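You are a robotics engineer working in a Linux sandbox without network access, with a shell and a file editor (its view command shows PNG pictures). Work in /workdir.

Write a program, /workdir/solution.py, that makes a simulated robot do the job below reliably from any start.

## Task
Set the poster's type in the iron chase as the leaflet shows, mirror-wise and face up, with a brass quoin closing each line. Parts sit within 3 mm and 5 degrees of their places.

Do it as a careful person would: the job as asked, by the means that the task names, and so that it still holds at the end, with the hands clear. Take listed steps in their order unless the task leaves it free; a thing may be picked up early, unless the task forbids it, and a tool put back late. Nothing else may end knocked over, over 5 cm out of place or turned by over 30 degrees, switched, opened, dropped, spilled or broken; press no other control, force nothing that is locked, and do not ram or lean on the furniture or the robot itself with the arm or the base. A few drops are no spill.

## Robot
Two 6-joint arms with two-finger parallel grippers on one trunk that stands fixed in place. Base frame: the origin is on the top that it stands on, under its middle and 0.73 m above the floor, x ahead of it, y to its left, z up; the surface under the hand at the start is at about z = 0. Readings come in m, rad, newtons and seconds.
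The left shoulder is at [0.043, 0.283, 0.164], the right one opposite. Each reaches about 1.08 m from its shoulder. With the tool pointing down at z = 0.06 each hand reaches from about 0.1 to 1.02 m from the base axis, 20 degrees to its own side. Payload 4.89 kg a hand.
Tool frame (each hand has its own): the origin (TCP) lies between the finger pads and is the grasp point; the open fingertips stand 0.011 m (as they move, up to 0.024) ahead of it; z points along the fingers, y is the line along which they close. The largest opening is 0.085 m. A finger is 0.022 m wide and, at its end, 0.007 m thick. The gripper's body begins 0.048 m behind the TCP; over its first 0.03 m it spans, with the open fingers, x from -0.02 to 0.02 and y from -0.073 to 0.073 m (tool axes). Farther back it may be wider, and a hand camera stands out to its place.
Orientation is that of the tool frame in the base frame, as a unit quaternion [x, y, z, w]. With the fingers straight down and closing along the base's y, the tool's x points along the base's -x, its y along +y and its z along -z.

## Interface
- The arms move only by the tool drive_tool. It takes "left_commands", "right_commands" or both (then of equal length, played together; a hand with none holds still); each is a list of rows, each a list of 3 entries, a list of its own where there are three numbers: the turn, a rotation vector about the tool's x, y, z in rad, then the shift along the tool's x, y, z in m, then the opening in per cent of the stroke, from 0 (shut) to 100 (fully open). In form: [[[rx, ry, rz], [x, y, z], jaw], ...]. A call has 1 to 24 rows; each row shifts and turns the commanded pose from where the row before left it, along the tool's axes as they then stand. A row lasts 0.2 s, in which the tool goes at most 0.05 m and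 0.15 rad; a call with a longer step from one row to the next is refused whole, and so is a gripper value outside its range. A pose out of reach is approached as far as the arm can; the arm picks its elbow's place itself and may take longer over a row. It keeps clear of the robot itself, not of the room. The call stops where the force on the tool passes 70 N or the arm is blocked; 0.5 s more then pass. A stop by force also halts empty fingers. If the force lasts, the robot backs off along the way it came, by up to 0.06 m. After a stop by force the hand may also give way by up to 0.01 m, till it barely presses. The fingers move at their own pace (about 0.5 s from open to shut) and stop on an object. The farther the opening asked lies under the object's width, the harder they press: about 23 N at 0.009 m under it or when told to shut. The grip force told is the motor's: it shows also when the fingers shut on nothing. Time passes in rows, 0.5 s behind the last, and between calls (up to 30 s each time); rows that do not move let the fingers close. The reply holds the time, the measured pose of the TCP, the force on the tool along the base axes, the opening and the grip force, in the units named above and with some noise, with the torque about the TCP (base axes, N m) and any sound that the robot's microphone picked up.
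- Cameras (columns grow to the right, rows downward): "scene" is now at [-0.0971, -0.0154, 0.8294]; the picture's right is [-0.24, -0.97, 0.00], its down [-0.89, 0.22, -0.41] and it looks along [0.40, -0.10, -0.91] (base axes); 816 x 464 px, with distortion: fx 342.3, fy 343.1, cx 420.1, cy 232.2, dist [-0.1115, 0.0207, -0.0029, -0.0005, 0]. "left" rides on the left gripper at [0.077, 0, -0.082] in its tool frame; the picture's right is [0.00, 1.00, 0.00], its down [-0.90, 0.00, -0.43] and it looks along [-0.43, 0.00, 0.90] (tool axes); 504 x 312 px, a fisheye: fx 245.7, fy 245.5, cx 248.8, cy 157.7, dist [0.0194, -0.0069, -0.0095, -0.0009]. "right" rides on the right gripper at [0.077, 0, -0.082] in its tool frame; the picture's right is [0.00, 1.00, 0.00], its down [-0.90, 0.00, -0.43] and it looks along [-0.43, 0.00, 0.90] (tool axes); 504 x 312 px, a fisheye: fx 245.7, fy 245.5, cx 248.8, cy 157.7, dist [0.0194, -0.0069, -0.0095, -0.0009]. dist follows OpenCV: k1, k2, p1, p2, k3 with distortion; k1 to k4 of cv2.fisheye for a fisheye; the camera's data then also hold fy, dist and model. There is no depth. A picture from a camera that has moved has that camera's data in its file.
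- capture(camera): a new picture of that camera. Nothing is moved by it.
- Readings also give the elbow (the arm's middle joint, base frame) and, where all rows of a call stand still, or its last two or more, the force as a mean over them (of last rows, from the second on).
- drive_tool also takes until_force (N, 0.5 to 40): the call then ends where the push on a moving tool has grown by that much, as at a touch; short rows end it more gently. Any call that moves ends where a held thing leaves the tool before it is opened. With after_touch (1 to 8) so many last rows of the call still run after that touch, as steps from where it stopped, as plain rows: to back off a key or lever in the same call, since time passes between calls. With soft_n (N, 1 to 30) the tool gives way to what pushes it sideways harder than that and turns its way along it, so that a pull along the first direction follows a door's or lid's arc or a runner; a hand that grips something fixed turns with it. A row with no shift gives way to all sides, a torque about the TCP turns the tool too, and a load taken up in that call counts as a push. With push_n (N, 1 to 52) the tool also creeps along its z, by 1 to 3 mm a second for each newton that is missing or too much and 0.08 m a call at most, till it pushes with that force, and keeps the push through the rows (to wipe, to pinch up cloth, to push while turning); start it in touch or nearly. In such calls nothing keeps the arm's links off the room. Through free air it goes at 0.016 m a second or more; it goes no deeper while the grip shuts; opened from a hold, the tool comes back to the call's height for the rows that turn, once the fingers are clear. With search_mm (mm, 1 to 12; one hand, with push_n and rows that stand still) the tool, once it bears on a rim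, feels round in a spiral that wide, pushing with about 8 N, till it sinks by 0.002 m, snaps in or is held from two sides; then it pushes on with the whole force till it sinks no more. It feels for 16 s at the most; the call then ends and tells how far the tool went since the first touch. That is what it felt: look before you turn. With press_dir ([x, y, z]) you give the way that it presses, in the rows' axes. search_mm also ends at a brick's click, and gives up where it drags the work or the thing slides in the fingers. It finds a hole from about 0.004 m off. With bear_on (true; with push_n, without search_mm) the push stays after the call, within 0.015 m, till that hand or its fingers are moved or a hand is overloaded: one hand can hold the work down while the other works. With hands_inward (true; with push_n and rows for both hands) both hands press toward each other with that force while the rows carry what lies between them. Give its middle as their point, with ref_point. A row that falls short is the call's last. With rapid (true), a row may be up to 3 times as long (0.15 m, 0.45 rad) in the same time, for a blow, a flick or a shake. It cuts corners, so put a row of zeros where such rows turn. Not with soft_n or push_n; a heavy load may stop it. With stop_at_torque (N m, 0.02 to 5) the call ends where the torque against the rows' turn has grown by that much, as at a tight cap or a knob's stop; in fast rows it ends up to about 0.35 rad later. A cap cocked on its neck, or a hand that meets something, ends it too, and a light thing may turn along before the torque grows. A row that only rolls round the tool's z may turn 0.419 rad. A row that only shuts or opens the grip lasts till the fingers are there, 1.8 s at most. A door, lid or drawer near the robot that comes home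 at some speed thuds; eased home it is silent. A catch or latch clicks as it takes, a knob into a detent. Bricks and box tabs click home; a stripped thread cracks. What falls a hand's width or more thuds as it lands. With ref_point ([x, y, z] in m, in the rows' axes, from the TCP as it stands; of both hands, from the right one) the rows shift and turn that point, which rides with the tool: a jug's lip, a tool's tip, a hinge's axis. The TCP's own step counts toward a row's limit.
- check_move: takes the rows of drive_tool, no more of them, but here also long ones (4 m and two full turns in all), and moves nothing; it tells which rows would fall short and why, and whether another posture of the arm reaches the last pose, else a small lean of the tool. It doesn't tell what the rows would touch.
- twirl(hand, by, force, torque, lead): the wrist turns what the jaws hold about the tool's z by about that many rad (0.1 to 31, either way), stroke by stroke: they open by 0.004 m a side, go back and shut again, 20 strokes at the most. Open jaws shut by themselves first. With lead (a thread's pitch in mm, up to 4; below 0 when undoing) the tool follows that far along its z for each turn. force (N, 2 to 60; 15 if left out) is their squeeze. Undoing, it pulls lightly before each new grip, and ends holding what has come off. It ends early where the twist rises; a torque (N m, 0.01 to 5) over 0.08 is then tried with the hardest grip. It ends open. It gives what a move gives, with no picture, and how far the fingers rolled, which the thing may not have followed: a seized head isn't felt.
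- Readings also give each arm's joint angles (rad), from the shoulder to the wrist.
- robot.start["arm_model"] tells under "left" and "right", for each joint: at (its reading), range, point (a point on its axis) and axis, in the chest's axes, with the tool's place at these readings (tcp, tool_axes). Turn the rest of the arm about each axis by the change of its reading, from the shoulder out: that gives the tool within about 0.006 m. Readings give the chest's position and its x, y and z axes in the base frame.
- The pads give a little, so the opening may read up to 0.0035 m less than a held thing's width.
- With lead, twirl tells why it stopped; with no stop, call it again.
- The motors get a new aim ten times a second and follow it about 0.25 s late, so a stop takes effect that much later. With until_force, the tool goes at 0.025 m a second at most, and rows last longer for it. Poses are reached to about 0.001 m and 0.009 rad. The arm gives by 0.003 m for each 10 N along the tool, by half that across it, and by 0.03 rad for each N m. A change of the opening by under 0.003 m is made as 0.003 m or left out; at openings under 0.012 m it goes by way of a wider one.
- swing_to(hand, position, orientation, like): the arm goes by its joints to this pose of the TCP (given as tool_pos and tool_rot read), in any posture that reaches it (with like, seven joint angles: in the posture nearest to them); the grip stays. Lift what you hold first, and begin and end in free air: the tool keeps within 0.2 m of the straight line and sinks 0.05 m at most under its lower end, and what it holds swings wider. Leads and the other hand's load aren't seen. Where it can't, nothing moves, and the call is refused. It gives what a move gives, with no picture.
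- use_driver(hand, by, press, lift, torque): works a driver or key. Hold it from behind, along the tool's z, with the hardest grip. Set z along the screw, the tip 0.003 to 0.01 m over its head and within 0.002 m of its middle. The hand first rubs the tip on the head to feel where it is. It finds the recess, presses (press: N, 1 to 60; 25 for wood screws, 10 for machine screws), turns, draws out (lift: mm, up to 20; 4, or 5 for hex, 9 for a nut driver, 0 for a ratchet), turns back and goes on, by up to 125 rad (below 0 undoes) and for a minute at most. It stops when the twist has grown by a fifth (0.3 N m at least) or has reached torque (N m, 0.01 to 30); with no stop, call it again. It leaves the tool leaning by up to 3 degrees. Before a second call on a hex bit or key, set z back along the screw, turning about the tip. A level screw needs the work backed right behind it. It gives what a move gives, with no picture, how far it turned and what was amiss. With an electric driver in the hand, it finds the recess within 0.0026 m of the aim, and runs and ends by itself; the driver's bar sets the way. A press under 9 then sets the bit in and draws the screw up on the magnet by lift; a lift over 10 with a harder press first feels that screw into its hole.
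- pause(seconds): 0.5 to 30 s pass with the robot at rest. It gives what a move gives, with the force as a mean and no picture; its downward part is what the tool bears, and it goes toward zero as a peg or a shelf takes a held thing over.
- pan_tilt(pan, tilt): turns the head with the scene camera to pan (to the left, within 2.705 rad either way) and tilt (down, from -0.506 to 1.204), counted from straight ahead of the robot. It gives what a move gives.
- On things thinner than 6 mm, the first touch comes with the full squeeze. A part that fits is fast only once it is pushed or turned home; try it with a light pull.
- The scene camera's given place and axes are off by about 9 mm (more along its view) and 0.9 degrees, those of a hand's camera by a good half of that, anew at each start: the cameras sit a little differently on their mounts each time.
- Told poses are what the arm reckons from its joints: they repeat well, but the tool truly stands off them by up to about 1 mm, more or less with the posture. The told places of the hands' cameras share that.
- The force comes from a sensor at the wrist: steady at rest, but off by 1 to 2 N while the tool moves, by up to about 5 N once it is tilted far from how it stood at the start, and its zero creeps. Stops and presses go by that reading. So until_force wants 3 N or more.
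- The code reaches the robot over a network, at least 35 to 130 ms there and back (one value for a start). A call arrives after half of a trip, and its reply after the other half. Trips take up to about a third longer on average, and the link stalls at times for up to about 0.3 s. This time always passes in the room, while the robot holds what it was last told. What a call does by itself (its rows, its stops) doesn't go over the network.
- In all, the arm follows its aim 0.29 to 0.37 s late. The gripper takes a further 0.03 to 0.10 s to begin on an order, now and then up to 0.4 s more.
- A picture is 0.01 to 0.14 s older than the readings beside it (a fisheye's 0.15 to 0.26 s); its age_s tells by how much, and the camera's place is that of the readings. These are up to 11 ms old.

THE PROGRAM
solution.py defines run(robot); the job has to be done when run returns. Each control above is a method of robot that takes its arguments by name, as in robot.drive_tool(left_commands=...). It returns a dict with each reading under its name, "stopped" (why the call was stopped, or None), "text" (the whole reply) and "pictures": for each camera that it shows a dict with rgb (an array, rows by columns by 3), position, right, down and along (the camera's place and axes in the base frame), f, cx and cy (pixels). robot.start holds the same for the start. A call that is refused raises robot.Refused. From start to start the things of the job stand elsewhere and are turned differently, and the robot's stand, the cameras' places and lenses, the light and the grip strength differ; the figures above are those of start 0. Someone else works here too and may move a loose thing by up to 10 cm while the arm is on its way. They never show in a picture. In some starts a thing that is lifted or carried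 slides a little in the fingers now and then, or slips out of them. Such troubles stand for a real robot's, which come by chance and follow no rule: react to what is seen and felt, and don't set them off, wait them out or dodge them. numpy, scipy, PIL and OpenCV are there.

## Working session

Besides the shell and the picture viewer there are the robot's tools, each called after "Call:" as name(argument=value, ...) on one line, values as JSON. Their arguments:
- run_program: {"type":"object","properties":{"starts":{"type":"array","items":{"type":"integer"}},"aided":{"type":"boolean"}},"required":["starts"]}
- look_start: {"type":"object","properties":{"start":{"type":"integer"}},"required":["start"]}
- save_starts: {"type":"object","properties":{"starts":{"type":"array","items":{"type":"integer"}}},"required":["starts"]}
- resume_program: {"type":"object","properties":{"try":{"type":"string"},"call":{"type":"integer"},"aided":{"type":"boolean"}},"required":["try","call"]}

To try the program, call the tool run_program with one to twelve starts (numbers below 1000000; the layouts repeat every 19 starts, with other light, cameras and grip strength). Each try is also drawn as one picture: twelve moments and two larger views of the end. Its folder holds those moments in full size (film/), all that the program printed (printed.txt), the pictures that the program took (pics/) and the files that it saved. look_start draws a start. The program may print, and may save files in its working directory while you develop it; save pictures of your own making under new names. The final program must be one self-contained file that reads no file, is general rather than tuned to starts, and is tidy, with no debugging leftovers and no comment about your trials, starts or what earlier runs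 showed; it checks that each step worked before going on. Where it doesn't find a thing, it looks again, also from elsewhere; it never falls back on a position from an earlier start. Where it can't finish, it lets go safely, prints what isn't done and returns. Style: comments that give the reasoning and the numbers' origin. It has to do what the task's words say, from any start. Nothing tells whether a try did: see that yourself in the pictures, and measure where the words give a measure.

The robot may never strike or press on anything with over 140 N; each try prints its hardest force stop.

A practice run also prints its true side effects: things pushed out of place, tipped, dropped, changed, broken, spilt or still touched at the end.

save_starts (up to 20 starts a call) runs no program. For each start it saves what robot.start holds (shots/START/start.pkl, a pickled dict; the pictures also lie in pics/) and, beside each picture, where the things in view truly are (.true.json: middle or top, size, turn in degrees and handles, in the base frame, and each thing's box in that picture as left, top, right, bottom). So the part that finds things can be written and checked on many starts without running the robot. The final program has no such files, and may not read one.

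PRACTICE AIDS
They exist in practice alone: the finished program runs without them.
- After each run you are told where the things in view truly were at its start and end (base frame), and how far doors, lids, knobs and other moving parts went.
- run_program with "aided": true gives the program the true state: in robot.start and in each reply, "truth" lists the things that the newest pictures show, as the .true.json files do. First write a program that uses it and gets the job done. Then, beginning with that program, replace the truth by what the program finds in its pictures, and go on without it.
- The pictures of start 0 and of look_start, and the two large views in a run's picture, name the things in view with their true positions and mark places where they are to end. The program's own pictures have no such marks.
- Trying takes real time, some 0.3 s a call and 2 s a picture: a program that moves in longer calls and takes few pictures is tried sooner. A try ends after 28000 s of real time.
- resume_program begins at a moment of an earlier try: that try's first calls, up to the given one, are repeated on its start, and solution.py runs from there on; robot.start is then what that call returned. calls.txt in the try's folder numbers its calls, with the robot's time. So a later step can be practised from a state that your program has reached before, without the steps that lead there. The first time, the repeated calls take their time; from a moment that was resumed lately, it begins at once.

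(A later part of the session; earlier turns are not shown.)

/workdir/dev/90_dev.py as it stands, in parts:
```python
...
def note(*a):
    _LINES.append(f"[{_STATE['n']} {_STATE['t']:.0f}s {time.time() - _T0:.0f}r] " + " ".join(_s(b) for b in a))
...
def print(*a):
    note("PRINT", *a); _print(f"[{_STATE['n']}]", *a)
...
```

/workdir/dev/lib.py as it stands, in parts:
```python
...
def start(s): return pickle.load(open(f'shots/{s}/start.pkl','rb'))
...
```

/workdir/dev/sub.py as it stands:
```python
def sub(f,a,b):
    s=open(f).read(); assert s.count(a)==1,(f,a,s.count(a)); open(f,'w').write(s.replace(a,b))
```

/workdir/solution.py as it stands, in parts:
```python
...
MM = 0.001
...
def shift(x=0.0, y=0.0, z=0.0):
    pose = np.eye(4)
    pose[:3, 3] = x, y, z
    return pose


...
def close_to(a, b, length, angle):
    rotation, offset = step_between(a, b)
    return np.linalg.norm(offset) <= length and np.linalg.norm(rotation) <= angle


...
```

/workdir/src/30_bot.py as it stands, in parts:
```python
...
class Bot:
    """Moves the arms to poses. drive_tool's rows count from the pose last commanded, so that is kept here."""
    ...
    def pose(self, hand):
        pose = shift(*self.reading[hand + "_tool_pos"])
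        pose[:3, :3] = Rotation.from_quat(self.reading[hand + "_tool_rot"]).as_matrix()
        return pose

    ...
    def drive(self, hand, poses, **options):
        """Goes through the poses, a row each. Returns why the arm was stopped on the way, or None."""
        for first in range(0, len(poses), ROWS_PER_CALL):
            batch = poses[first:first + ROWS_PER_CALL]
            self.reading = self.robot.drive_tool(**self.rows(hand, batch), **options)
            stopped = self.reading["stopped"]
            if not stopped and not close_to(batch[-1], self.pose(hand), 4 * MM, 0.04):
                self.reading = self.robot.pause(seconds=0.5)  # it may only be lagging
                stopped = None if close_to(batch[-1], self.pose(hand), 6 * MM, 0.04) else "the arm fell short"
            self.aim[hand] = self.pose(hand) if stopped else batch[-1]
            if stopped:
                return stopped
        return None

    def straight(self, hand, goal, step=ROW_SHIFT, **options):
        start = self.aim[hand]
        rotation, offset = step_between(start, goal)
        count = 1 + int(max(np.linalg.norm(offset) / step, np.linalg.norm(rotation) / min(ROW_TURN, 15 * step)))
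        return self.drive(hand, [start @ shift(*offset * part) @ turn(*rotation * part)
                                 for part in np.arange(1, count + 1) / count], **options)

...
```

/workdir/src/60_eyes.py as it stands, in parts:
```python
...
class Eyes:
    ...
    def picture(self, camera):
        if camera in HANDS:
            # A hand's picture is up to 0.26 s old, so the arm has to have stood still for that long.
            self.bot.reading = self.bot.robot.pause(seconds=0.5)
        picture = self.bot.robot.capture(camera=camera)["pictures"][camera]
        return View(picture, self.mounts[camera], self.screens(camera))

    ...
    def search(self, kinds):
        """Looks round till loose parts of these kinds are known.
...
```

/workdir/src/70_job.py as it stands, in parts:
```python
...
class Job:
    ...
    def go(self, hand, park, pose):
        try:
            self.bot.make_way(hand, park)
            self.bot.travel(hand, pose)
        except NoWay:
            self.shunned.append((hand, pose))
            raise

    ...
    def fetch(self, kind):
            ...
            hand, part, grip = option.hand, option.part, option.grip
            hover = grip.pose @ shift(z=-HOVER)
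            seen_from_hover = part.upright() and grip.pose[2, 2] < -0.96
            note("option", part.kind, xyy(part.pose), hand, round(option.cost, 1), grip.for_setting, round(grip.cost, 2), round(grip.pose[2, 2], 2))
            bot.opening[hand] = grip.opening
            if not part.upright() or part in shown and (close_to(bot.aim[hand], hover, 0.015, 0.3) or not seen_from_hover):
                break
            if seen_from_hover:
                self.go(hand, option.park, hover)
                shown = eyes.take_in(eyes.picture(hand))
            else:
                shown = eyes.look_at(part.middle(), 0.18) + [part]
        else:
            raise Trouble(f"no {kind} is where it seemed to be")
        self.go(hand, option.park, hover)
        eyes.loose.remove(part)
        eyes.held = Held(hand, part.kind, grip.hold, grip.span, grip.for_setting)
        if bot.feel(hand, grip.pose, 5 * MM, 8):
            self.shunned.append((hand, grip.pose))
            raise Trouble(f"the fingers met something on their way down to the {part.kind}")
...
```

Call:
run_program(starts=[17,14,0,2,9,11,13,18], aided=true)

```text
start 17: the program ran to its end; ended at 704 s after 505 calls; force stops 0; side effects: none; picture: runs/015_start17/film.png
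truly, at the start (base frame, m): iron chase middle [0.205, -0.031, 0.009], turned -9.0 degrees; letter r type block middle [0.535, -0.225, 0.012], turned 83.0 degrees; letter o type block middle [0.367, -0.293, 0.012], turned -114.0 degrees; letter d type block middle [0.467, -0.408, 0.012], turned -51.0 degrees; letter a type block middle [0.407, -0.129, 0.012], turned 82.0 degrees; blank space block middle [0.349, 0.182, 0.01], turned -92.0 degrees; letter d type block middle [0.463, -0.055, 0.012], turned 34.0 degrees; letter e type block middle [0.318, -0.222, 0.012], turned -93.0 degrees; brass quoin middle [0.297, 0.343, 0.01], turned -174.0 degrees; letter l type block middle [0.387, 0.116, 0.012], turned -84.0 degrees; letter e type block middle [0.236, 0.42, 0.012], turned 165.0 degrees; letter i type block middle [0.396, 0.237, 0.012], turned 91.0 degrees; letter t type block middle [0.165, -0.179, 0.012], turned -101.0 degrees; letter u type block middle [0.46, 0.02, 0.012], turned 5.0 degrees; letter r type block middle [0.28, 0.281, 0.012], turned -179.0 degrees; brass quoin middle [0.397, -0.007, 0.01], turned 145.0 degrees
truly, at the end (base frame, m): iron chase middle [0.205, -0.031, 0.009], turned -9.0 degrees; letter r type block middle [0.297, -0.014, 0.02], turned -9.0 degrees; letter o type block middle [0.27, -0.009, 0.02], turned 171.0 degrees; letter d type block middle [0.168, 0.008, 0.02], turned -9.0 degrees; letter a type block middle [0.215, 0.0, 0.02], turned -9.0 degrees; blank space block middle [0.191, 0.004, 0.018], turned 171.0 degrees; letter d type block middle [0.243, -0.004, 0.02], turned -9.0 degrees; letter e type block middle [0.143, 0.012, 0.02], turned -9.0 degrees; brass quoin middle [0.11, -0.049, 0.018], turned 170.0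 degrees; letter l type block middle [0.287, -0.077, 0.02], turned -9.0 degrees; letter e type block middle [0.263, -0.073, 0.02], turned -9.0 degrees; letter i type block middle [0.242, -0.07, 0.02], turned -9.0 degrees; letter t type block middle [0.219, -0.066, 0.02], turned -9.0 degrees; letter u type block middle [0.191, -0.062, 0.02], turned -9.0 degrees; letter r type block middle [0.163, -0.057, 0.02], turned -9.0 degrees; letter a type block middle [0.135, -0.052, 0.02], turned -9.0 degrees
[338] Trying again: the T has slid in the fingers.
[505] Both lines are set and closed.
pictures 73 calls 505 robot s 704.5 real s 620

start 14: the program ran to its end; ended at 726 s after 512 calls; force stops 0; side effects: none; picture: runs/015_start14/film.png
truly, at the start (base frame, m): iron chase middle [0.197, -0.005, 0.009], turned 1.0 degrees; letter r type block middle [0.304, -0.152, 0.012], turned -130.0 degrees; letter o type block middle [0.223, -0.305, 0.012], turned 9.0 degrees; letter d type block middle [0.206, -0.123, 0.012], turned -109.0 degrees; letter a type block middle [0.491, -0.249, 0.012], turned -98.0 degrees; blank space block middle [0.412, 0.296, 0.01], turned 29.0 degrees; letter d type block middle [0.462, -0.157, 0.012], turned -172.0 degrees; letter e type block middle [0.259, -0.392, 0.012], turned 114.0 degrees; brass quoin middle [0.305, 0.19, 0.01], turned -39.0 degrees; letter l type block middle [0.03, 0.288, 0.012], turned 107.0 degrees; letter e type block middle [0.282, 0.127, 0.012], turned 39.0 degrees; letter i type block middle [0.46, 0.0, 0.012], turned 124.0 degrees; letter t type block middle [0.121, -0.136, 0.012], turned -154.0 degrees; letter u type block middle [0.396, -0.007, 0.012], turned 136.0 degrees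; letter r type block middle [0.379, 0.071, 0.012], turned -12.0 degrees; letter a type block middle [0.186, 0.276, 0.012], turned 133.0 degrees
truly, at the end (base frame, m): iron chase middle [0.197, -0.005, 0.009], turned 1.0 degrees; letter r type block middle [0.16, -0.038, 0.02], turned 0.0 degrees; letter o type block middle [0.257, 0.028, 0.02], turned 1.0 degrees; letter d type block middle [0.23, 0.028, 0.02], turned 1.0 degrees; letter a type block middle [0.202, 0.027, 0.02], turned 1.0 degrees; blank space block middle [0.177, 0.027, 0.018], turned -179.0 degrees; letter d type block middle [0.154, 0.027, 0.02], turned 1.0 degrees; letter e type block middle [0.262, -0.037, 0.02], turned 1.0 degrees; brass quoin middle [0.107, 0.027, 0.018], turned 1.0 degrees; letter l type block middle [0.286, -0.037, 0.02], turned 1.0 degrees; letter e type block middle [0.129, 0.027, 0.02], turned 1.0 degrees; letter i type block middle [0.241, -0.037, 0.02], turned 1.0 degrees; letter t type block middle [0.218, -0.038, 0.02], turned 1.0 degrees; letter u type block middle [0.189, -0.038, 0.02], turned 0.0 degrees; letter r type block middle [0.284, 0.028, 0.02], turned 1.0 degrees; letter a type block middle [0.132, -0.039, 0.02], turned 0.0 degrees
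[108] Trying again: the O has slid in the fingers.
[512] Both lines are set and closed.
pictures 76 calls 512 robot s 726.2 real s 641

start 0: the program ran to its end; ended at 651 s after 478 calls; force stops 0; side effects: none; picture: runs/015_start0/film.png
truly, at the start (base frame, m): iron chase middle [0.357, -0.016, 0.009], turned -91.0 degrees; letter r type block middle [0.168, -0.246, 0.012], turned 27.0 degrees; letter o type block middle [0.199, -0.149, 0.012], turned -146.0 degrees; letter d type block middle [0.487, -0.346, 0.012], turned 54.0 degrees; letter a type block middle [0.331, -0.412, 0.012], turned 59.0 degrees; blank space block middle [0.196, 0.337, 0.01], turned -155.0 degrees; letter d type block middle [0.341, -0.203, 0.012], turned -88.0 degrees; letter e type block middle [0.467, -0.053, 0.012], turned -15.0 degrees; brass quoin middle [0.426, 0.215, 0.01], turned 121.0 degrees; letter l type block middle [0.222, 0.18, 0.012], turned -69.0 degrees; letter e type block middle [0.329, 0.292, 0.012], turned 128.0 degrees; letter i type block middle [0.55, 0.235, 0.012], turned 103.0 degrees; letter t type block middle [0.215, 0.084, 0.012], turned -31.0 degrees; letter u type block middle [0.198, 0.01, 0.012], turned 12.0 degrees; letter r type block middle [0.111, 0.227, 0.012], turned -93.0 degrees; letter a type block middle [0.314, 0.182, 0.012], turned 35.0 degrees
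truly, at the end (base frame, m): iron chase middle [0.357, -0.016, 0.009], turned -91.0 degrees; letter r type block middle [0.388, -0.104, 0.02], turned -91.0 degrees; letter o type block middle [0.389, -0.076, 0.02], turned -91.0 degrees; letter d type block middle [0.39, 0.026, 0.02], turned -91.0 degrees; letter a type block middle [0.326, 0.05, 0.02], turned -91.0 degrees; blank space block middle [0.39, 0.003, 0.018], turned -91.0 degrees; letter d type block middle [0.39, -0.049, 0.02], turned -91.0 degrees; letter e type block middle [0.392, 0.052, 0.02], turned -91.0 degrees; brass quoin middle [0.391, 0.075, 0.018], turned 90.0 degrees; letter l type block middle [0.324, -0.104, 0.02], turned -91.0 degrees; letter e type block middle [0.324, -0.079, 0.02], turned -91.0 degrees; letter i type block middle [0.324, -0.058, 0.02], turned 89.0 degrees; letter t type block middle [0.325, -0.035, 0.02], turned -91.0 degrees; letter u type block middle [0.325, -0.006, 0.02], turned -91.0 degrees; letter r type block middle [0.326, 0.022, 0.02], turned -91.0 degrees; letter a type block middle [0.39, -0.021, 0.02], turned -91.0 degrees
[427] Trying again: the A does not meet the channel's wall.
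[478] Both lines are set and closed.
pictures 69 calls 478 robot s 651.5 real s 574

start 2: the program ran to its end; ended at 797 s after 553 calls; force stops 0; side effects: none; picture: runs/015_start2/film.png
truly, at the start (base frame, m): iron chase middle [0.27, 0.047, 0.009], turned 167.0 degrees; letter r type block middle [0.471, -0.123, 0.012], turned 159.0 degrees; letter o type block middle [0.509, -0.369, 0.012], turned 27.0 degrees; letter d type block middle [0.362, -0.102, 0.012], turned 7.0 degrees; letter a type block middle [0.209, -0.321, 0.012], turned 26.0 degrees; blank space block middle [0.431, 0.248, 0.01], turned 126.0 degrees; letter d type block middle [0.342, -0.275, 0.012], turned -32.0 degrees; letter e type block middle [0.473, -0.021, 0.012], turned -179.0 degrees; brass quoin middle [0.331, 0.251, 0.01], turned -126.0 degrees; letter l type block middle [0.55, 0.275, 0.012], turned -94.0 degrees; letter e type block middle [0.463, 0.158, 0.012], turned 111.0 degrees; letter i type block middle [0.14, 0.235, 0.012], turned 44.0 degrees; letter t type block middle [0.479, -0.229, 0.012], turned -96.0 degrees; letter u type block middle [0.441, 0.324, 0.012], turned 92.0 degrees; letter r type block middle [0.203, 0.309, 0.012], turned -178.0 degrees; letter a type block middle [0.447, 0.079, 0.012], turned 9.0 degrees
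truly, at the end (base frame, m): iron chase middle [0.27, 0.047, 0.009], turned 167.0 degrees; letter r type block middle [0.177, 0.034, 0.02], turned 167.0 degrees; letter o type block middle [0.204, 0.029, 0.02], turned -13.0 degrees; letter d type block middle [0.23, 0.022, 0.02], turned 167.0 degrees; letter a type block middle [0.341, 0.064, 0.02], turned 168.0 degrees; blank space block middle [0.281, 0.011, 0.018], turned 167.0 degrees; letter d type block middle [0.304, 0.006, 0.02], turned 167.0 degrees; letter e type block middle [0.329, 0.001, 0.02], turned 167.0 degrees; brass quoin middle [0.364, 0.058, 0.018], turned 167.0 degrees; letter l type block middle [0.19, 0.098, 0.02], turned 167.0 degrees; letter e type block middle [0.214, 0.092, 0.02], turned 167.0 degrees; letter i type block middle [0.235, 0.088, 0.02], turned -13.0 degrees; letter t type block middle [0.257, 0.083, 0.02], turned 167.0 degrees; letter u type block middle [0.285, 0.076, 0.02], turned 167.0 degrees; letter r type block middle [0.313, 0.07, 0.02], turned 167.0 degrees; letter a type block middle [0.257, 0.017, 0.02], turned 167.0 degrees
[251] Trying again: the E is not in its place.
[300] Trying again: the quoin did not come up with the hand.
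[553] Both lines are set and closed.
pictures 82 calls 553 robot s 797.1 real s 666

start 9: the program ran to its end; ended at 661 s after 462 calls; force stops 0; side effects: none; picture: runs/015_start9/film.png
truly, at the start (base frame, m): iron chase middle [0.362, 0.002, 0.009], turned -92.0 degrees; letter r type block middle [0.423, -0.274, 0.012], turned -22.0 degrees; letter o type block middle [0.215, -0.31, 0.012], turned 111.0 degrees; letter d type block middle [0.238, 0.021, 0.012], turned 70.0 degrees; letter a type block middle [0.202, -0.095, 0.012], turned 11.0 degrees; blank space block middle [0.275, 0.374, 0.01], turned -98.0 degrees; letter d type block middle [0.335, -0.317, 0.012], turned -114.0 degrees; letter e type block middle [0.497, -0.088, 0.012], turned 14.0 degrees; brass quoin middle [0.393, 0.291, 0.01], turned 84.0 degrees; letter l type block middle [0.505, 0.382, 0.012], turned -26.0 degrees; letter e type block middle [0.151, -0.033, 0.012], turned -116.0 degrees; letter i type block middle [0.394, 0.237, 0.012], turned -31.0 degrees; letter t type block middle [0.259, -0.207, 0.012], turned -131.0 degrees; letter u type block middle [0.231, 0.181, 0.012], turned -127.0 degrees; letter r type block middle [0.32, 0.198, 0.012], turned -59.0 degrees; letter a type block middle [0.486, 0.192, 0.012], turned -106.0 degrees
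truly, at the end (base frame, m): iron chase middle [0.362, 0.002, 0.009], turned -92.0 degrees; letter r type block middle [0.331, 0.041, 0.02], turned -92.0 degrees; letter o type block middle [0.392, -0.059, 0.02], turned 88.0 degrees; letter d type block middle [0.393, -0.032, 0.02], turned -92.0 degrees; letter a type block middle [0.394, -0.004, 0.02], turned -92.0 degrees; blank space block middle [0.395, 0.02, 0.018], turned -92.0 degrees; letter d type block middle [0.397, 0.044, 0.02], turned -92.0 degrees; letter e type block middle [0.398, 0.069, 0.02], turned -92.0 degrees; brass quoin middle [0.398, 0.091, 0.018], turned 88.0 degrees; letter l type block middle [0.326, -0.085, 0.02], turned -92.0 degrees; letter e type block middle [0.327, -0.061, 0.02], turned -92.0 degrees; letter i type block middle [0.328, -0.04, 0.02], turned -92.0 degrees; letter t type block middle [0.329, -0.017, 0.02], turned -92.0 degrees; letter u type block middle [0.33, 0.012, 0.02], turned -92.0 degrees; letter r type block middle [0.392, -0.087, 0.02], turned -92.0 degrees; letter a type block middle [0.332, 0.069, 0.02], turned -92.0 degrees
[462] Both lines are set and closed.
pictures 68 calls 462 robot s 661.3 real s 555

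start 11: the program ran to its end; ended at 732 s after 508 calls; force stops 0; side effects: none; picture: runs/015_start11/film.png
truly, at the start (base frame, m): iron chase middle [0.305, -0.05, 0.009], turned -90.0 degrees; letter r type block middle [0.206, -0.28, 0.012], turned 50.0 degrees; letter o type block middle [0.323, -0.262, 0.012], turned 69.0 degrees; letter d type block middle [0.259, -0.358, 0.012], turned 118.0 degrees; letter a type block middle [0.086, -0.225, 0.012], turned -147.0 degrees; blank space block middle [0.379, 0.223, 0.01], turned -80.0 degrees; letter d type block middle [0.236, -0.435, 0.012], turned -108.0 degrees; letter e type block middle [0.235, -0.219, 0.012], turned -99.0 degrees; brass quoin middle [0.195, -0.034, 0.01], turned -10.0 degrees; letter l type block middle [0.319, 0.137, 0.012], turned -49.0 degrees; letter e type block middle [0.154, 0.269, 0.012], turned -155.0 degrees; letter i type block middle [0.257, 0.163, 0.012], turned 3.0 degrees; letter t type block middle [0.138, -0.038, 0.012], turned 93.0 degrees; letter u type block middle [0.081, 0.162, 0.012], turned -79.0 degrees; letter r type block middle [0.062, 0.223, 0.012], turned 44.0 degrees; letter a type block middle [0.248, 0.378, 0.012], turned 156.0 degrees
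truly, at the end (base frame, m): iron chase middle [0.305, -0.05, 0.009], turned -90.0 degrees; letter r type block middle [0.337, -0.138, 0.02], turned -90.0 degrees; letter o type block middle [0.337, -0.11, 0.02], turned 90.0 degrees; letter d type block middle [0.337, -0.083, 0.02], turned -90.0 degrees; letter a type block middle [0.337, -0.055, 0.02], turned -90.0 degrees; blank space block middle [0.337, -0.031, 0.018], turned -90.0 degrees; letter d type block middle [0.337, -0.007, 0.02], turned -90.0 degrees; letter e type block middle [0.337, 0.018, 0.02], turned -90.0 degrees; brass quoin middle [0.337, 0.041, 0.018], turned 90.0 degrees; letter l type block middle [0.273, -0.139, 0.02], turned -90.0 degrees; letter e type block middle [0.273, -0.114, 0.02], turned -90.0 degrees; letter i type block middle [0.272, -0.093, 0.02], turned -90.0 degrees; letter t type block middle [0.273, -0.07, 0.02], turned -90.0 degrees; letter u type block middle [0.272, -0.041, 0.02], turned -90.0 degrees; letter r type block middle [0.272, -0.013, 0.02], turned -90.0 degrees; letter a type block middle [0.273, 0.015, 0.02], turned -90.0 degrees
[508] Both lines are set and closed.
pictures 71 calls 508 robot s 732.2 real s 625

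start 13: the program ran to its end; ended at 731 s after 529 calls; force stops 0; side effects: none; picture: runs/015_start13/film.png
truly, at the start (base frame, m): iron chase middle [0.354, 0.023, 0.009], turned -89.0 degrees; letter r type block middle [0.328, -0.343, 0.012], turned -60.0 degrees; letter o type block middle [0.3, -0.195, 0.012], turned -115.0 degrees; letter d type block middle [0.518, -0.022, 0.012], turned -92.0 degrees; letter a type block middle [0.448, -0.232, 0.012], turned 134.0 degrees; blank space block middle [0.399, 0.248, 0.01], turned 63.0 degrees; letter d type block middle [0.206, -0.351, 0.012], turned 92.0 degrees; letter e type block middle [0.143, -0.143, 0.012], turned 80.0 degrees; brass quoin middle [0.186, 0.096, 0.01], turned 32.0 degrees; letter l type block middle [0.51, 0.371, 0.012], turned -43.0 degrees; letter e type block middle [0.171, 0.032, 0.012], turned -39.0 degrees; letter i type block middle [0.155, 0.215, 0.012], turned -16.0 degrees; letter t type block middle [0.206, -0.058, 0.012], turned 177.0 degrees; letter u type block middle [0.332, 0.303, 0.012], turned 67.0 degrees; letter r type block middle [0.267, 0.239, 0.012], turned -106.0 degrees; letter a type block middle [0.472, 0.243, 0.012], turned 169.0 degrees
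truly, at the end (base frame, m): iron chase middle [0.354, 0.023, 0.009], turned -89.0 degrees; letter r type block middle [0.388, -0.064, 0.02], turned -89.0 degrees; letter o type block middle [0.388, -0.037, 0.02], turned -89.0 degrees; letter d type block middle [0.387, -0.01, 0.02], turned -89.0 degrees; letter a type block middle [0.32, 0.088, 0.02], turned -89.0 degrees; blank space block middle [0.386, 0.043, 0.018], turned 91.0 degrees; letter d type block middle [0.386, 0.066, 0.02], turned -89.0 degrees; letter e type block middle [0.322, -0.042, 0.02], turned -89.0 degrees; brass quoin middle [0.32, 0.113, 0.018], turned 91.0 degrees; letter l type block middle [0.323, -0.066, 0.02], turned -89.0 degrees; letter e type block middle [0.385, 0.091, 0.02], turned -89.0 degrees; letter i type block middle [0.322, -0.021, 0.02], turned -89.0 degrees; letter t type block middle [0.322, 0.002, 0.02], turned -89.0 degrees; letter u type block middle [0.321, 0.031, 0.02], turned -89.0 degrees; letter r type block middle [0.321, 0.06, 0.02], turned -89.0 degrees; letter a type block middle [0.387, 0.018, 0.02], turned -89.0 degrees
[415] Trying again: the U has slid in the fingers.
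[529] Both lines are set and closed.
pictures 78 calls 529 robot s 730.9 real s 644

start 18: the program ran to its end; ended at 784 s after 514 calls; force stops 0; side effects: none; picture: runs/015_start18/film.png
truly, at the start (base frame, m): iron chase middle [0.355, 0.027, 0.009], turned -85.0 degrees; letter r type block middle [0.196, 0.041, 0.012], turned 53.0 degrees; letter o type block middle [0.191, -0.22, 0.012], turned 159.0 degrees; letter d type block middle [0.38, -0.325, 0.012], turned -55.0 degrees; letter a type block middle [0.395, -0.186, 0.012], turned 66.0 degrees; blank space block middle [0.372, 0.351, 0.01], turned -167.0 degrees; letter d type block middle [0.281, -0.161, 0.012], turned -171.0 degrees; letter e type block middle [0.084, -0.031, 0.012], turned 43.0 degrees; brass quoin middle [0.081, 0.204, 0.01], turned -91.0 degrees; letter l type block middle [0.604, 0.363, 0.012], turned -155.0 degrees; letter e type block middle [0.514, 0.128, 0.012], turned 55.0 degrees; letter i type block middle [0.111, 0.156, 0.012], turned -57.0 degrees; letter t type block middle [0.506, 0.018, 0.012], turned -85.0 degrees; letter u type block middle [0.44, 0.339, 0.012], turned 86.0 degrees; letter r type block middle [0.268, 0.336, 0.012], turned 52.0 degrees; letter a type block middle [0.303, 0.456, 0.012], turned 51.0 degrees
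truly, at the end (base frame, m): iron chase middle [0.355, 0.027, 0.009], turned -85.0 degrees; letter r type block middle [0.395, -0.057, 0.02], turned -85.0 degrees; letter o type block middle [0.393, -0.03, 0.02], turned -85.0 degrees; letter d type block middle [0.383, 0.072, 0.02], turned -85.0 degrees; letter a type block middle [0.388, 0.025, 0.02], turned -85.0 degrees; blank space block middle [0.386, 0.049, 0.018], turned 95.0 degrees; letter d type block middle [0.391, -0.003, 0.02], turned -85.0 degrees; letter e type block middle [0.328, -0.04, 0.02], turned -85.0 degrees; brass quoin middle [0.314, 0.114, 0.018], turned -85.0 degrees; letter l type block middle [0.331, -0.064, 0.02], turned -85.0 degrees; letter e type block middle [0.381, 0.097, 0.02], turned -85.0 degrees; letter i type block middle [0.327, -0.019, 0.02], turned -85.0 degrees; letter t type block middle [0.324, 0.004, 0.02], turned -85.0 degrees; letter u type block middle [0.322, 0.033, 0.02], turned -85.0 degrees; letter r type block middle [0.319, 0.061, 0.02], turned -85.0 degrees; letter a type block middle [0.316, 0.089, 0.02], turned -85.0 degrees
[514] Both lines are set and closed.
pictures 74 calls 514 robot s 783.6 real s 634
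```

```bash
cd /workdir; ls runs/015_start0; grep -v " seen " runs/015_start0/notes.txt | cut -c1-170 | awk -F'[[ ]' '$2>=410 && $2<=450'; echo; grep -v " seen " runs/015_start2/notes.txt | cut -c1-190 | awk -F'[[ ]' '$2>=218 && $2<=340'
```

```text
calls.txt
film
film.png
log.pkl
notes.txt
pics
printed.txt
solution.py
[414 571s 502r] option A (331.1 -412.6 58.9) left 1.1 True 0 -1
[424 587s 515r] in hand [-0.   0.   0.6] 0.89 TRUE a [-0.6  0.  -0.5] yaw -0 tilt 7
[424 587s 515r] chase (0.1 0.6 -0.4) 1
[425 589s 517r]   feel [-4.5 -2.5 15. ] False [-5.9 -4.1 16.4] [ 0.  -0.2 -0.1]
[426 591s 518r]   feel [-4.5 -2.5  8. ] False [-5.9 -4.2  9.8] [ 0.4 -0.8  0.5]
[427 593s 520r]   feel [-4.5  4.   9.8] False [-5.7  0.6 11.8] [ 3.6 -0.4  0. ]
[427 593s 520r] PRINT Trying again: the A does not meet the channel's wall.
[428 594s 522r] ===== A
[432 596s 525r] in hand [0.  0.  0.8] 0.92 TRUE a [-0.8  0.2 -0.5] yaw 0 tilt 7
[432 596s 525r] chase (-0.2 -0.1 0) 0.5
[433 599s 527r]   feel [-4.5 -2.5 15. ] False [-5.4 -0.7 16.7] [-0.2 -0.6  0.8]
[434 600s 528r]   feel [-4.5 -2.5  8. ] False [-5.5 -0.7  9.9] [ 0.4  0.4 -0.5]
[435 602s 530r]   feel [-4.5  4.   9.9] True [-5.8  0.3 10.2] [0.1 0.4 0.9]
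[436 603s 533r]   feel [-4.5 -0.   4.5] False [-3.8 -0.2  5.5] [ 0.1 -0.6  0.3]
[437 606s 535r]   feel [ 6.  -0.   5.5] True [1.4 0.3 5. ] [0.5 1.9 0.1]
[441 609s 538r] chase (-0.1 -0.2 -0) 0.98
[441 609s 538r] in place A (-0.5 0.5 0.3) 0.92 TRUE a [-0.3  0.   0.5] yaw -0 tilt 0
[441 609s 538r] ===== quoin
[445 612s 540r] chase (-0.1 0.2 0.1) 0.99
[445 612s 540r] in place R (0.1 -0.2 0.3) 0.95 TRUE r [ 0.9 -0.9  0.5] yaw -0 tilt 0
[445 612s 540r] in place O (-0.3 0.2 -0.3) 0.96 TRUE o [ 0.4 -0.3  0.5] yaw -0 tilt 0
[445 612s 540r] in place D (0.2 0.4 0.3) 0.94 TRUE d [0.6 0.3 0.5] yaw -0 tilt 0
[445 612s 540r] in place A (0.1 0.7 0.2) 0.93 TRUE a [ 0.4 -0.1  0.5] yaw -0 tilt 0
[445 612s 540r] in place space (-1.1 0.3 -2.2) 0.96 TRUE space [ 0.9 -0.4  0.5] yaw -0 tilt 0
[445 612s 540r] in place D (-0.1 -0 1.7) 0.93 TRUE d [ 1.1 -0.7  0.5] yaw -0 tilt 0
[445 612s 540r] in place E (0.3 0.8 0.5) 0.96 TRUE e [0.4 1.  0.5] yaw -0 tilt 0
[445 612s 540r] in place quoin (-0.7 -0 0.7) 0.98 TRUE quoin [-0.6 -0.4  0. ] yaw -179 tilt 0
[445 612s 540r] in place L (-0.8 0.4 -0.9) 0.96 TRUE l [0.8 0.1 0.5] yaw -0 tilt 0
[445 612s 540r] in place E (-0.5 0.3 -0.3) 0.92 TRUE e [ 0.3 -0.3  0.5] yaw -0 tilt 0
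[445 612s 540r] in place I (0.4 -0.6 0.3) 0.93 TRUE i [ 0.3 -0.6  0.5] yaw 180 tilt 0
[445 612s 540r] in place T (-0.2 0.1 -0.3) 0.95 TRUE t [0.3 0.1 0.5] yaw -0 tilt 0
[445 612s 540r] in place U (-0.2 0.2 0.1) 0.94 TRUE u [ 0.3 -0.3  0.5] yaw -0 tilt 0
[445 612s 540r] in place R (0.1 0.4 -0.5) 0.94 TRUE r [0.8 0.4 0.5] yaw -0 tilt 0
[445 612s 540r] in place A (-0.6 0.4 0.2) 0.94 TRUE a [-0.2 -0.   0.5] yaw -0 tilt 0
[445 612s 540r] option quoin (359.1 -331.3 106) left 1.7 True 0 -1
[449 616s 543r] option quoin (359.4 -331.4 105.1) left 0.8 True 0 -1

[225 326s 294r] in hand [0.  0.  2.2] 0.96 TRUE e [ 0.7 -0.6  2.2] yaw -1 tilt 7
[225 326s 294r] chase (-0.3 -0.2 -0.2) 0.98
[226 329s 296r]   feel [-4.5 -2.5 15. ] False [-3.9 -2.6 15. ] [0.5 0.3 0.9]
[227 331s 298r]   feel [-4.5 -2.5  8. ] True [-4.2 -2.5  8.7] [-0.4  0.4  1.2]
[228 332s 300r]   feel [-4.5  4.   9.2] True [-4.1  0.3  9.4] [-1.1 -0.9  1.1]
[229 334s 302r]   feel [-4.5  0.   4.5] False [-4.8 -0.1  4.6] [-0.3  1.  -0.4]
[230 337s 305r]   feel [6.  0.  4.6] True [-0.5  0.3  5. ] [2.  0.1 0.7]
[234 340s 307r] chase (-0.4 0.6 0.1) 0.98
[234 340s 307r] in place E (-3.4 0.3 1.2) 0.92 TRUE e [-2.9 -0.2  0.5] yaw 1 tilt 0
[251 365s 330r] examined [ 0.338 -0.002  0.   ] E (333.1 -2.1 168.2) [333.  -2.  20.] [-0.06  0.03  1.  ] 0.92 TRUE e [ 0.6 -0.6  0.5] yaw -0 tilt 0
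[251 365s 330r] PRINT Trying again: the E is not in its place.
[251 365s 330r] ===== E
[251 365s 330r] option E (333.1 -2.1 168.2) left 6.3 False 5.4 -1
[256 378s 337r] clearing (437.5 -37.5 180) [0. 0. 1.] -1
[269 396s 349r] chase (-0.2 -0.1 0.1) 0.99
[269 396s 349r] in place R (0 0.2 0.6) 0.92 TRUE r [ 0.8 -0.6  0.5] yaw -0 tilt 0
[269 396s 349r] in place O (-0.2 0.1 -0.6) 0.91 TRUE o [ 0.6 -0.5  0.5] yaw 180 tilt 0
[269 396s 349r] in place D (0.2 0.6 -2.1) 0.92 TRUE d [ 1.2 -0.3  0.5] yaw -0 tilt 0
[269 396s 349r] in place A (0.2 0.2 0.1) 0.89 TRUE a [ 1.3 -0.3  0.5] yaw -0 tilt 0
[269 396s 349r] in place space (-0.8 0.6 -1.7) 0.95 TRUE space [1.  0.4 0.5] yaw -0 tilt 0
[269 396s 349r] in place D (-0.1 0.3 0.9) 0.95 TRUE d [0.7 0.3 0.5] yaw -0 tilt 0
[269 396s 349r] option E (437.5 -37.5 180) left 0.6 True 0 -1
[273 399s 351r] option E (437.2 -38.5 -179.8) left 0.3 True 0 -1
[282 409s 358r] in hand [-0. -0.  0.] 0.95 TRUE e [ 1.1 -0.1  0.3] yaw -0 tilt 8
[282 409s 358r] chase (0.5 0.1 -0.2) 1
[283 411s 359r]   feel [-4.5 -2.5 15. ] False [-4.6 -2.9 15.4] [-0.7  0.7  0. ]
[284 413s 360r]   feel [-4.5 -2.5  8. ] False [-4.6 -2.8  7.7] [-0.4  0.   0. ]
[285 414s 362r]   feel [-4.5  4.   7.7] True [-4.  -0.7  7.5] [-0.1  1.3 -0.1]
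[286 416s 364r]   feel [-4.5 -1.   4.5] False [-5.  -0.7  5.2] [-1.1  0.3  0.2]
[287 418s 366r]   feel [ 6.  -1.   5.2] True [-0.8 -0.9  5.9] [ 2.2 -0.4 -0.3]
[291 422s 368r] chase (-0.3 -0.1 0.1) 0.98
[291 422s 368r] in place E (-2.1 0 0.9) 0.94 TRUE e [-0.8 -0.6  0.5] yaw 1 tilt 0
[291 422s 368r] ===== quoin
[291 422s 368r] option quoin (414.9 -267 93.9) left 1.1 True 0 -1
[295 427s 372r] option quoin (414.3 -266.8 94.1) left 0.6 True 0 -1
[300 434s 376r] STOPPED stopped in row 4 (left hand): the held thing left the tool; the commanded pose is now the measured one
[300 434s 376r] PRINT Trying again: the quoin did not come up with the hand.
[323 473s 402r] examined [ 0.413 -0.266  0.01 ] quoin (413.6 -265.9 -80.7) [ 413. -266.    9.] [0.01 0.01 1.  ] 0.99 TRUE t [-25.7  70.7   2.7] yaw -15 tilt 0
[323 473s 402r] ===== quoin
[327 482s 406r] chase (0.3 -0.5 0.2) 0.97
[327 482s 406r] in place R (-0 -0 -0.3) 0.91 TRUE r [ 0.2 -0.1  0.5] yaw -1 tilt 0
[327 482s 406r] in place O (-0 -0 -0.5) 0.92 TRUE o [ 0.1 -0.1  0.5] yaw 179 tilt 0
[327 482s 406r] in place D (0.2 0.4 -1.7) 0.94 TRUE d [0.6 0.2 0.5] yaw -1 tilt 0
[327 482s 406r] in place A (0.2 -0.1 -0.1) 0.91 TRUE a [-0.2 -0.   0.5] yaw -1 tilt 0
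[327 482s 407r] in place space (-1.1 0.1 -0.5) 0.95 TRUE space [ 0.7 -0.1  0.5] yaw -1 tilt 0
[327 482s 407r] in place D (-0.1 0.2 -1.3) 0.94 TRUE d [ 0.4 -0.2  0.5] yaw -1 tilt 0
[327 482s 407r] in place E (-1.6 -0 1.1) 0.92 TRUE e [-1.   0.1  0.5] yaw 0 tilt 0
[327 482s 407r] option quoin (413.6 -265.9 -80.7) right 1.2 True 0 -1
[331 486s 410r] option quoin (413.7 -265.2 98.9) right 0.7 True 0 -1
[340 497s 418r] in hand [0.  0.  1.2] 0.93 TRUE e [ 20.9  -1.  -41.2] yaw 0 tilt 0
[340 497s 418r] chase (0.7 -0.7 -0.2) 1
```

```bash
cd /workdir && cat > dev/stats.py <<'EOF'
import re,sys,glob,numpy as np
num=lambda s:[float(x) for x in re.findall(r'-?\d+\.?\d*',s)]
rows={k:[] for k in ('above','dip','wall','down','line','qin','press','hand','handtrue','place','placetrue','placeerr')}
for f in [g for a in sys.argv[1:] for g in glob.glob(f'runs/{a}*/notes.txt')]:
    last=''
    for l in open(f):
        m=re.search(r'feel \[(.*?)\] (True|False) \[(.*?)\]',l)
        if m:
            g,t,w=num(m[1]),m[2]=='True',num(m[3])
            k='above' if g[2]==15 and g[0]==-4.5 else 'dip' if g[:3]==[-4.5,-2.5,8] else 'wall' if g[:2]==[-4.5,4] else 'down' if g[0]==-4.5 else 'line' if g[0]==6 else 'qin' if g[0]==-2 and g[2]==7 else 'press' if g[:2]==[0,0] and g[2]<15 else None
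            if k: rows[k].append([t]+(list(np.array(w)-g) if k=='above' else w))
        m=re.search(r'in hand \[(.*?)\] (\S+) TRUE \S+ \[(.*?)\]',l)
        if m and max(map(abs,num(m[3])))<18: rows['hand'].append([num(m[1])[2]-num(m[3])[2],float(m[2])]); rows['handtrue'].append(num(m[3]))
        m=re.search(r'in place \S+ \((.*?)\) (\S+)( TRUE \S+ \[(.*?)\])?',l)
        if m and 'feel' in last[-2:][0]+last[-2:][-1] :
            rows['place'].append(num(m[1])+[float(m[2])])
            if m[4] and max(map(abs,num(m[4])))<10: rows['placetrue'].append(num(m[4]))
        last=(list(last)+[l])[-2:] if last else [l,l]
np.set_printoptions(precision=2,suppress=True,linewidth=200)
for k,v in rows.items():
    if v: v=np.array(v,float); print(k,len(v),'mean',v.mean(0),'sd',v.std(0),'min',v.min(0),'max',v.max(0))
EOF
python3 dev/stats.py 015 013; grep -h "SHORT\|STOPPED\|SOUND" runs/01[35]*/notes.txt | cut -c1-200 | sort | uniq -c | sort -rn | head; grep -h "in hand" runs/01[35]*/notes.txt | awk '{print}' | python3 -c "
import sys,re
for l in sys.stdin:
    z=[float(x) for x in re.findall(r'-?\d+\.?\d*',l.split('in hand')[1].split(']')[0])][2]
    if abs(z)>2.5: print(l.strip()[:120])"
```

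```text
above 177 mean [0.   0.08 0.   0.13] sd [0.   0.64 0.61 0.66] min [ 0.  -2.7 -2.1 -1.6] max [0.  2.2 2.  2.1]
dip 177 mean [ 0.07 -4.39 -2.55  8.47] sd [0.26 0.63 0.61 0.76] min [ 0.  -7.5 -4.7  6.3] max [ 1.  -2.4 -0.3 11.8]
wall 177 mean [ 0.99 -4.4  -0.13  8.67] sd [0.07 0.62 0.39 1.02] min [ 0.  -7.3 -1.1  6.2] max [ 1.  -3.   1.3 12.4]
down 176 mean [ 0.   -4.54 -0.23  4.47] sd [0.   0.39 0.43 0.37] min [ 0.  -5.7 -1.2  3.6] max [ 0.  -3.6  1.   5.5]
line 200 mean [ 1.    0.5  -0.27  4.68] sd [0.   1.05 0.44 0.99] min [ 1.  -3.1 -1.7  3.5] max [ 1.   3.3  1.3 10.1]
qin 24 mean [ 0.   -1.3  -0.06  6.94] sd [0.   0.37 0.64 0.71] min [ 0.  -1.8 -1.6  5.3] max [ 0.  -0.6  1.2  8.4]
press 24 mean [ 0.5   0.38 -0.11 14.53] sd [0.5  0.43 0.46 0.3 ] min [ 0.  -0.4 -0.9 14.1] max [ 1.   1.1  0.6 15.2]
hand 206 mean [0.62 0.9 ] sd [1.41 0.05] min [-3.4   0.71] max [4.6  0.97]
handtrue 206 mean [ 0.    0.11 -0.05] sd [1.14 0.39 1.2 ] min [-3.2 -1.  -7.3] max [3.6 1.1 2.7]
place 196 mean [-0.58  0.12  0.14  0.93] sd [0.67 0.34 0.69 0.03] min [-3.4  -0.7  -2.2   0.83] max [1.5  0.9  2.   0.98]
placetrue 184 mean [-0.51  0.25  0.47] sd [0.84 0.62 0.12] min [-3.  -1.2  0. ] max [1.6 2.1 0.5]
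      1 [300 434s 376r] STOPPED stopped in row 4 (left hand): the held thing left the tool; the commanded pose is now the measured one
[91 124s 112r] in hand [ 0.  -0.   2.7] 0.91 TRUE r [-0.6  0.6  1.7] yaw -0 tilt 8
[184 251s 220r] in hand [ 0. -0.  6.] 0.9 TRUE space [-2.5  0.8  1.9] yaw 0 tilt 7
[256 350s 300r] in hand [-0.   0.  -4.1] 0.86 TRUE e [-0.6  0.3 -2.6] yaw 0 tilt 8
[405 558s 455r] in hand [-0.   0.   2.9] 0.94 TRUE i [-1.2  0.8  1.7] yaw 180 tilt 8
[101 146s 123r] in hand [0.  0.  2.9] 0.94 TRUE r [-0.   0.4  1.3] yaw -0 tilt 8
[190 267s 231r] in hand [ 0.  -0.   4.3] 0.87 TRUE space [-1.5  0.2  0.4] yaw -180 tilt 7
[239 336s 287r] in hand [0.  0.  3.2] 0.91 TRUE d [1.5 0.2 0.4] yaw 0 tilt 8
[247 343s 294r] in hand [-0.  -0.   2.6] 0.92 TRUE d [1.  0.4 0.3] yaw -0 tilt 8
[472 682s 561r] in hand [-0.  -0.  -2.7] 0.92 TRUE r [ 1.7 -0.2 -0.9] yaw 0 tilt 8
[125 183s 165r] in hand [0.  0.  4.9] 0.84 TRUE o [-2.7 -0.1  1. ] yaw 0 tilt 7
[229 320s 285r] in hand [-0.   0.   3.8] 0.85 TRUE space [-3.2 -0.1 -0.8] yaw -180 tilt 7
[157 237s 206r] in hand [-0.   0.   2.9] 0.93 TRUE a [-0.3 -0.4  1.7] yaw -0 tilt 7
[209 316s 268r] in hand [-0.   0.  -7.3] 0.84 TRUE d [ 3.6 -0.4 -3.9] yaw 0 tilt 7
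[404 590s 480r] in hand [-0.   0.   2.8] 0.92 TRUE u [-0.3 -0.3  0.9] yaw -0 tilt 7
[145 229s 185r] in hand [0.  0.  2.6] 0.93 TRUE r [-0.5 -0.4  0.9] yaw -0 tilt 7
[234 353s 289r] in hand [0.  0.  6.2] 0.88 TRUE space [-2.2  0.3  2.3] yaw -180 tilt 7
[259 382s 312r] in hand [-0.   0.   3.4] 0.9 TRUE space [-2.2 -0.3  0.4] yaw 179 tilt 7
[358 525s 420r] in hand [ 0.  -0.   2.7] 0.92 TRUE l [0.8 0.2 2.3] yaw -0 tilt 7
[506 737s 596r] in hand [-0.   0.  -2.6] 0.83 TRUE a [-1.3  0.7 -0.9] yaw -0 tilt 7
[330 449s 400r] in hand [0. 0. 3.] 0.86 TRUE i [0.4 0.1 1.8] yaw -180 tilt 7
[87 132s 136r] in hand [-0.   0.  -2.7] 0.94 TRUE r [ 0.9  0.5 -2.1] yaw 0 tilt 8
[177 254s 236r] in hand [0.  0.  2.6] 0.93 TRUE space [-1.6  0.4  0.2] yaw 1 tilt 7
[340 477s 428r] in hand [0.  0.  2.9] 0.84 TRUE e [ 2.6  0.4 -0.4] yaw -0 tilt 7
[415 581s 519r] in hand [0.  0.  4.4] 0.87 TRUE u [ 0.7 -0.3  2.6] yaw -0 tilt 7
[485 668s 597r] in hand [ 0. -0. -4.] 0.88 TRUE a [ 2.3  0.2 -1.3] yaw -0 tilt 8
[108 153s 152r] in hand [-0.   0.   4.8] 0.86 TRUE o [-1.9  0.3  0.8] yaw 0 tilt 8
[324 458s 412r] in hand [ 0.  -0.   2.6] 0.89 TRUE l [-1.1  0.6 -0.5] yaw 0 tilt 7
[469 667s 594r] in hand [-0.  -0.   3.6] 0.85 TRUE a [ 1.  -0.2  2.2] yaw -0 tilt 7
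[491 697s 620r] in hand [ 0.   0.  -2.7] 0.93 TRUE a [ 25.8  -0.8 -43.6] yaw 1 tilt 0
[338 478s 425r] in hand [ 0.   0.  -6.3] 0.89 TRUE t [ 0.6  0.5 -7.3] yaw -1 tilt 9
[426 591s 520r] in hand [-0.   0.   2.6] 0.88 TRUE r [ 0.3  0.6 -0.4] yaw -0 tilt 8
[208 327s 275r] in hand [ 0.  -0.   3.5] 0.74 TRUE space [2.6 0.5 0.7] yaw 180 tilt 7
[378 579s 476r] in hand [-0.  -0.   2.9] 0.84 TRUE i [-0.3  0.5  2.3] yaw 1 tilt 7
[111 160s 157r] in hand [-0.  -0.  -3.9] 0.94 TRUE o [ 1.6  0.3 -4.1] yaw -179 tilt 8
[179 257s 239r] in hand [0.  0.  2.7] 0.91 TRUE space [-0.8 -0.1 -0.7] yaw 0 tilt 8
[435 633s 532r] in hand [-0.  -0.   3.8] 0.86 TRUE t [ 0.2 -0.4  2.7] yaw 0 tilt 8
```

```bash
cd /workdir && python3 - <<'EOF'
exec(open('dev/sub.py').read())
f='src/30_bot.py'
sub(f,'''            stopped = self.reading["stopped"]
            if not stopped and not close_to(batch[-1], self.pose(hand), 4 * MM, 0.04):
                self.reading = self.robot.pause(seconds=0.5)  # it may only be lagging
                stopped = None if close_to(batch[-1], self.pose(hand), 6 * MM, 0.04) else "the arm fell short"
''','''            short = not close_to(batch[-1], self.pose(hand), 12 * MM, 0.05)  # half of that may be lag and drift
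            stopped = self.reading["stopped"] or ("the arm fell short" if short else None)
''')
sub(f,'''    def straight(self, hand''','''    def settle(self, hand):
        """Lets the arm come to rest and takes its aim anew: a slight error in angle makes it drift over a long way."""
        self.reading = self.robot.pause(seconds=0.5)
        self.aim[hand] = shift(*(self.pose(hand) - self.aim[hand])[:3, 3]) @ self.aim[hand]

    def straight(self, hand''')
sub('src/60_eyes.py','''            # A hand's picture is up to 0.26 s old, so the arm has to have stood still for that long.
            self.bot.reading = self.bot.robot.pause(seconds=0.5)
''','''            self.bot.settle(camera)  # a hand's picture is up to 0.26 s old
''')
sub('src/70_job.py','''        self.go(hand, option.park, hover)
        eyes.loose.remove(part)
''','''        self.go(hand, option.park, hover)
        bot.settle(hand)
        eyes.loose.remove(part)
''')
EOF
cat > dev/91_inject.py <<'EOF'

# ----- development only: parts are let go in mid-carry, to exercise the recovery -----
_INJ = dict(rng=None, job=None, count=0)
_init = Job.__init__
def _init2(self, robot):
    _init(self, robot); _INJ["job"] = self
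    _INJ["rng"] = np.random.default_rng(int(abs(sum(robot.start["left_tool_pos"]) + 3 * sum(robot.start["right_tool_pos"])) * 1e5) + _SEED)
Job.__init__ = _init2
_drive2 = Bot.drive
def _drive_inject(self, hand, poses, **o):
    held, rng = _INJ["job"].eyes.held, _INJ["rng"]
    if (held and held.hand == hand and not o and len(poses) > 4 and poses[0][2, 3] > 0.06 and self.opening[hand] < held.span
            and _INJ["count"] < _DROPS and rng.random() < _P):
        _INJ["count"] += 1
        k = int(rng.integers(1, min(len(poses) - 1, 20)))
        if rng.random() < _LATE: k = min(20, max(1, len(poses) - int(rng.integers(1, 4))))
        rows = self.rows(hand, poses[:k + 2]); r = rows[hand + "_commands"]
        for row in r[k:]: row[2] += 25
        self.robot.drive_tool(**rows); self.aim[hand] = poses[:k + 2][-1]
        _drive2(self, hand, [self.aim[hand]])
        note("INJECTED drop", held.kind, np.round(poses[k][:3, 3], 3))
        return "the held thing left the tool"
    return _drive2(self, hand, poses, **o)
Bot.drive = _drive_inject
_SEED, _DROPS, _P, _LATE = 0, 4, 0.4, 0.4
_CAP = 2200; _MAXTRY = 16
EOF
cat > dev/build.sh <<'EOF'
#!/bin/sh
cd /workdir; cat src/*.py dev/90_dev.py "$@" > solution.py; python3 -c "import solution"; rm -rf __pycache__
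EOF
sh dev/build.sh dev/91_inject.py
```

```text
(no output)
```

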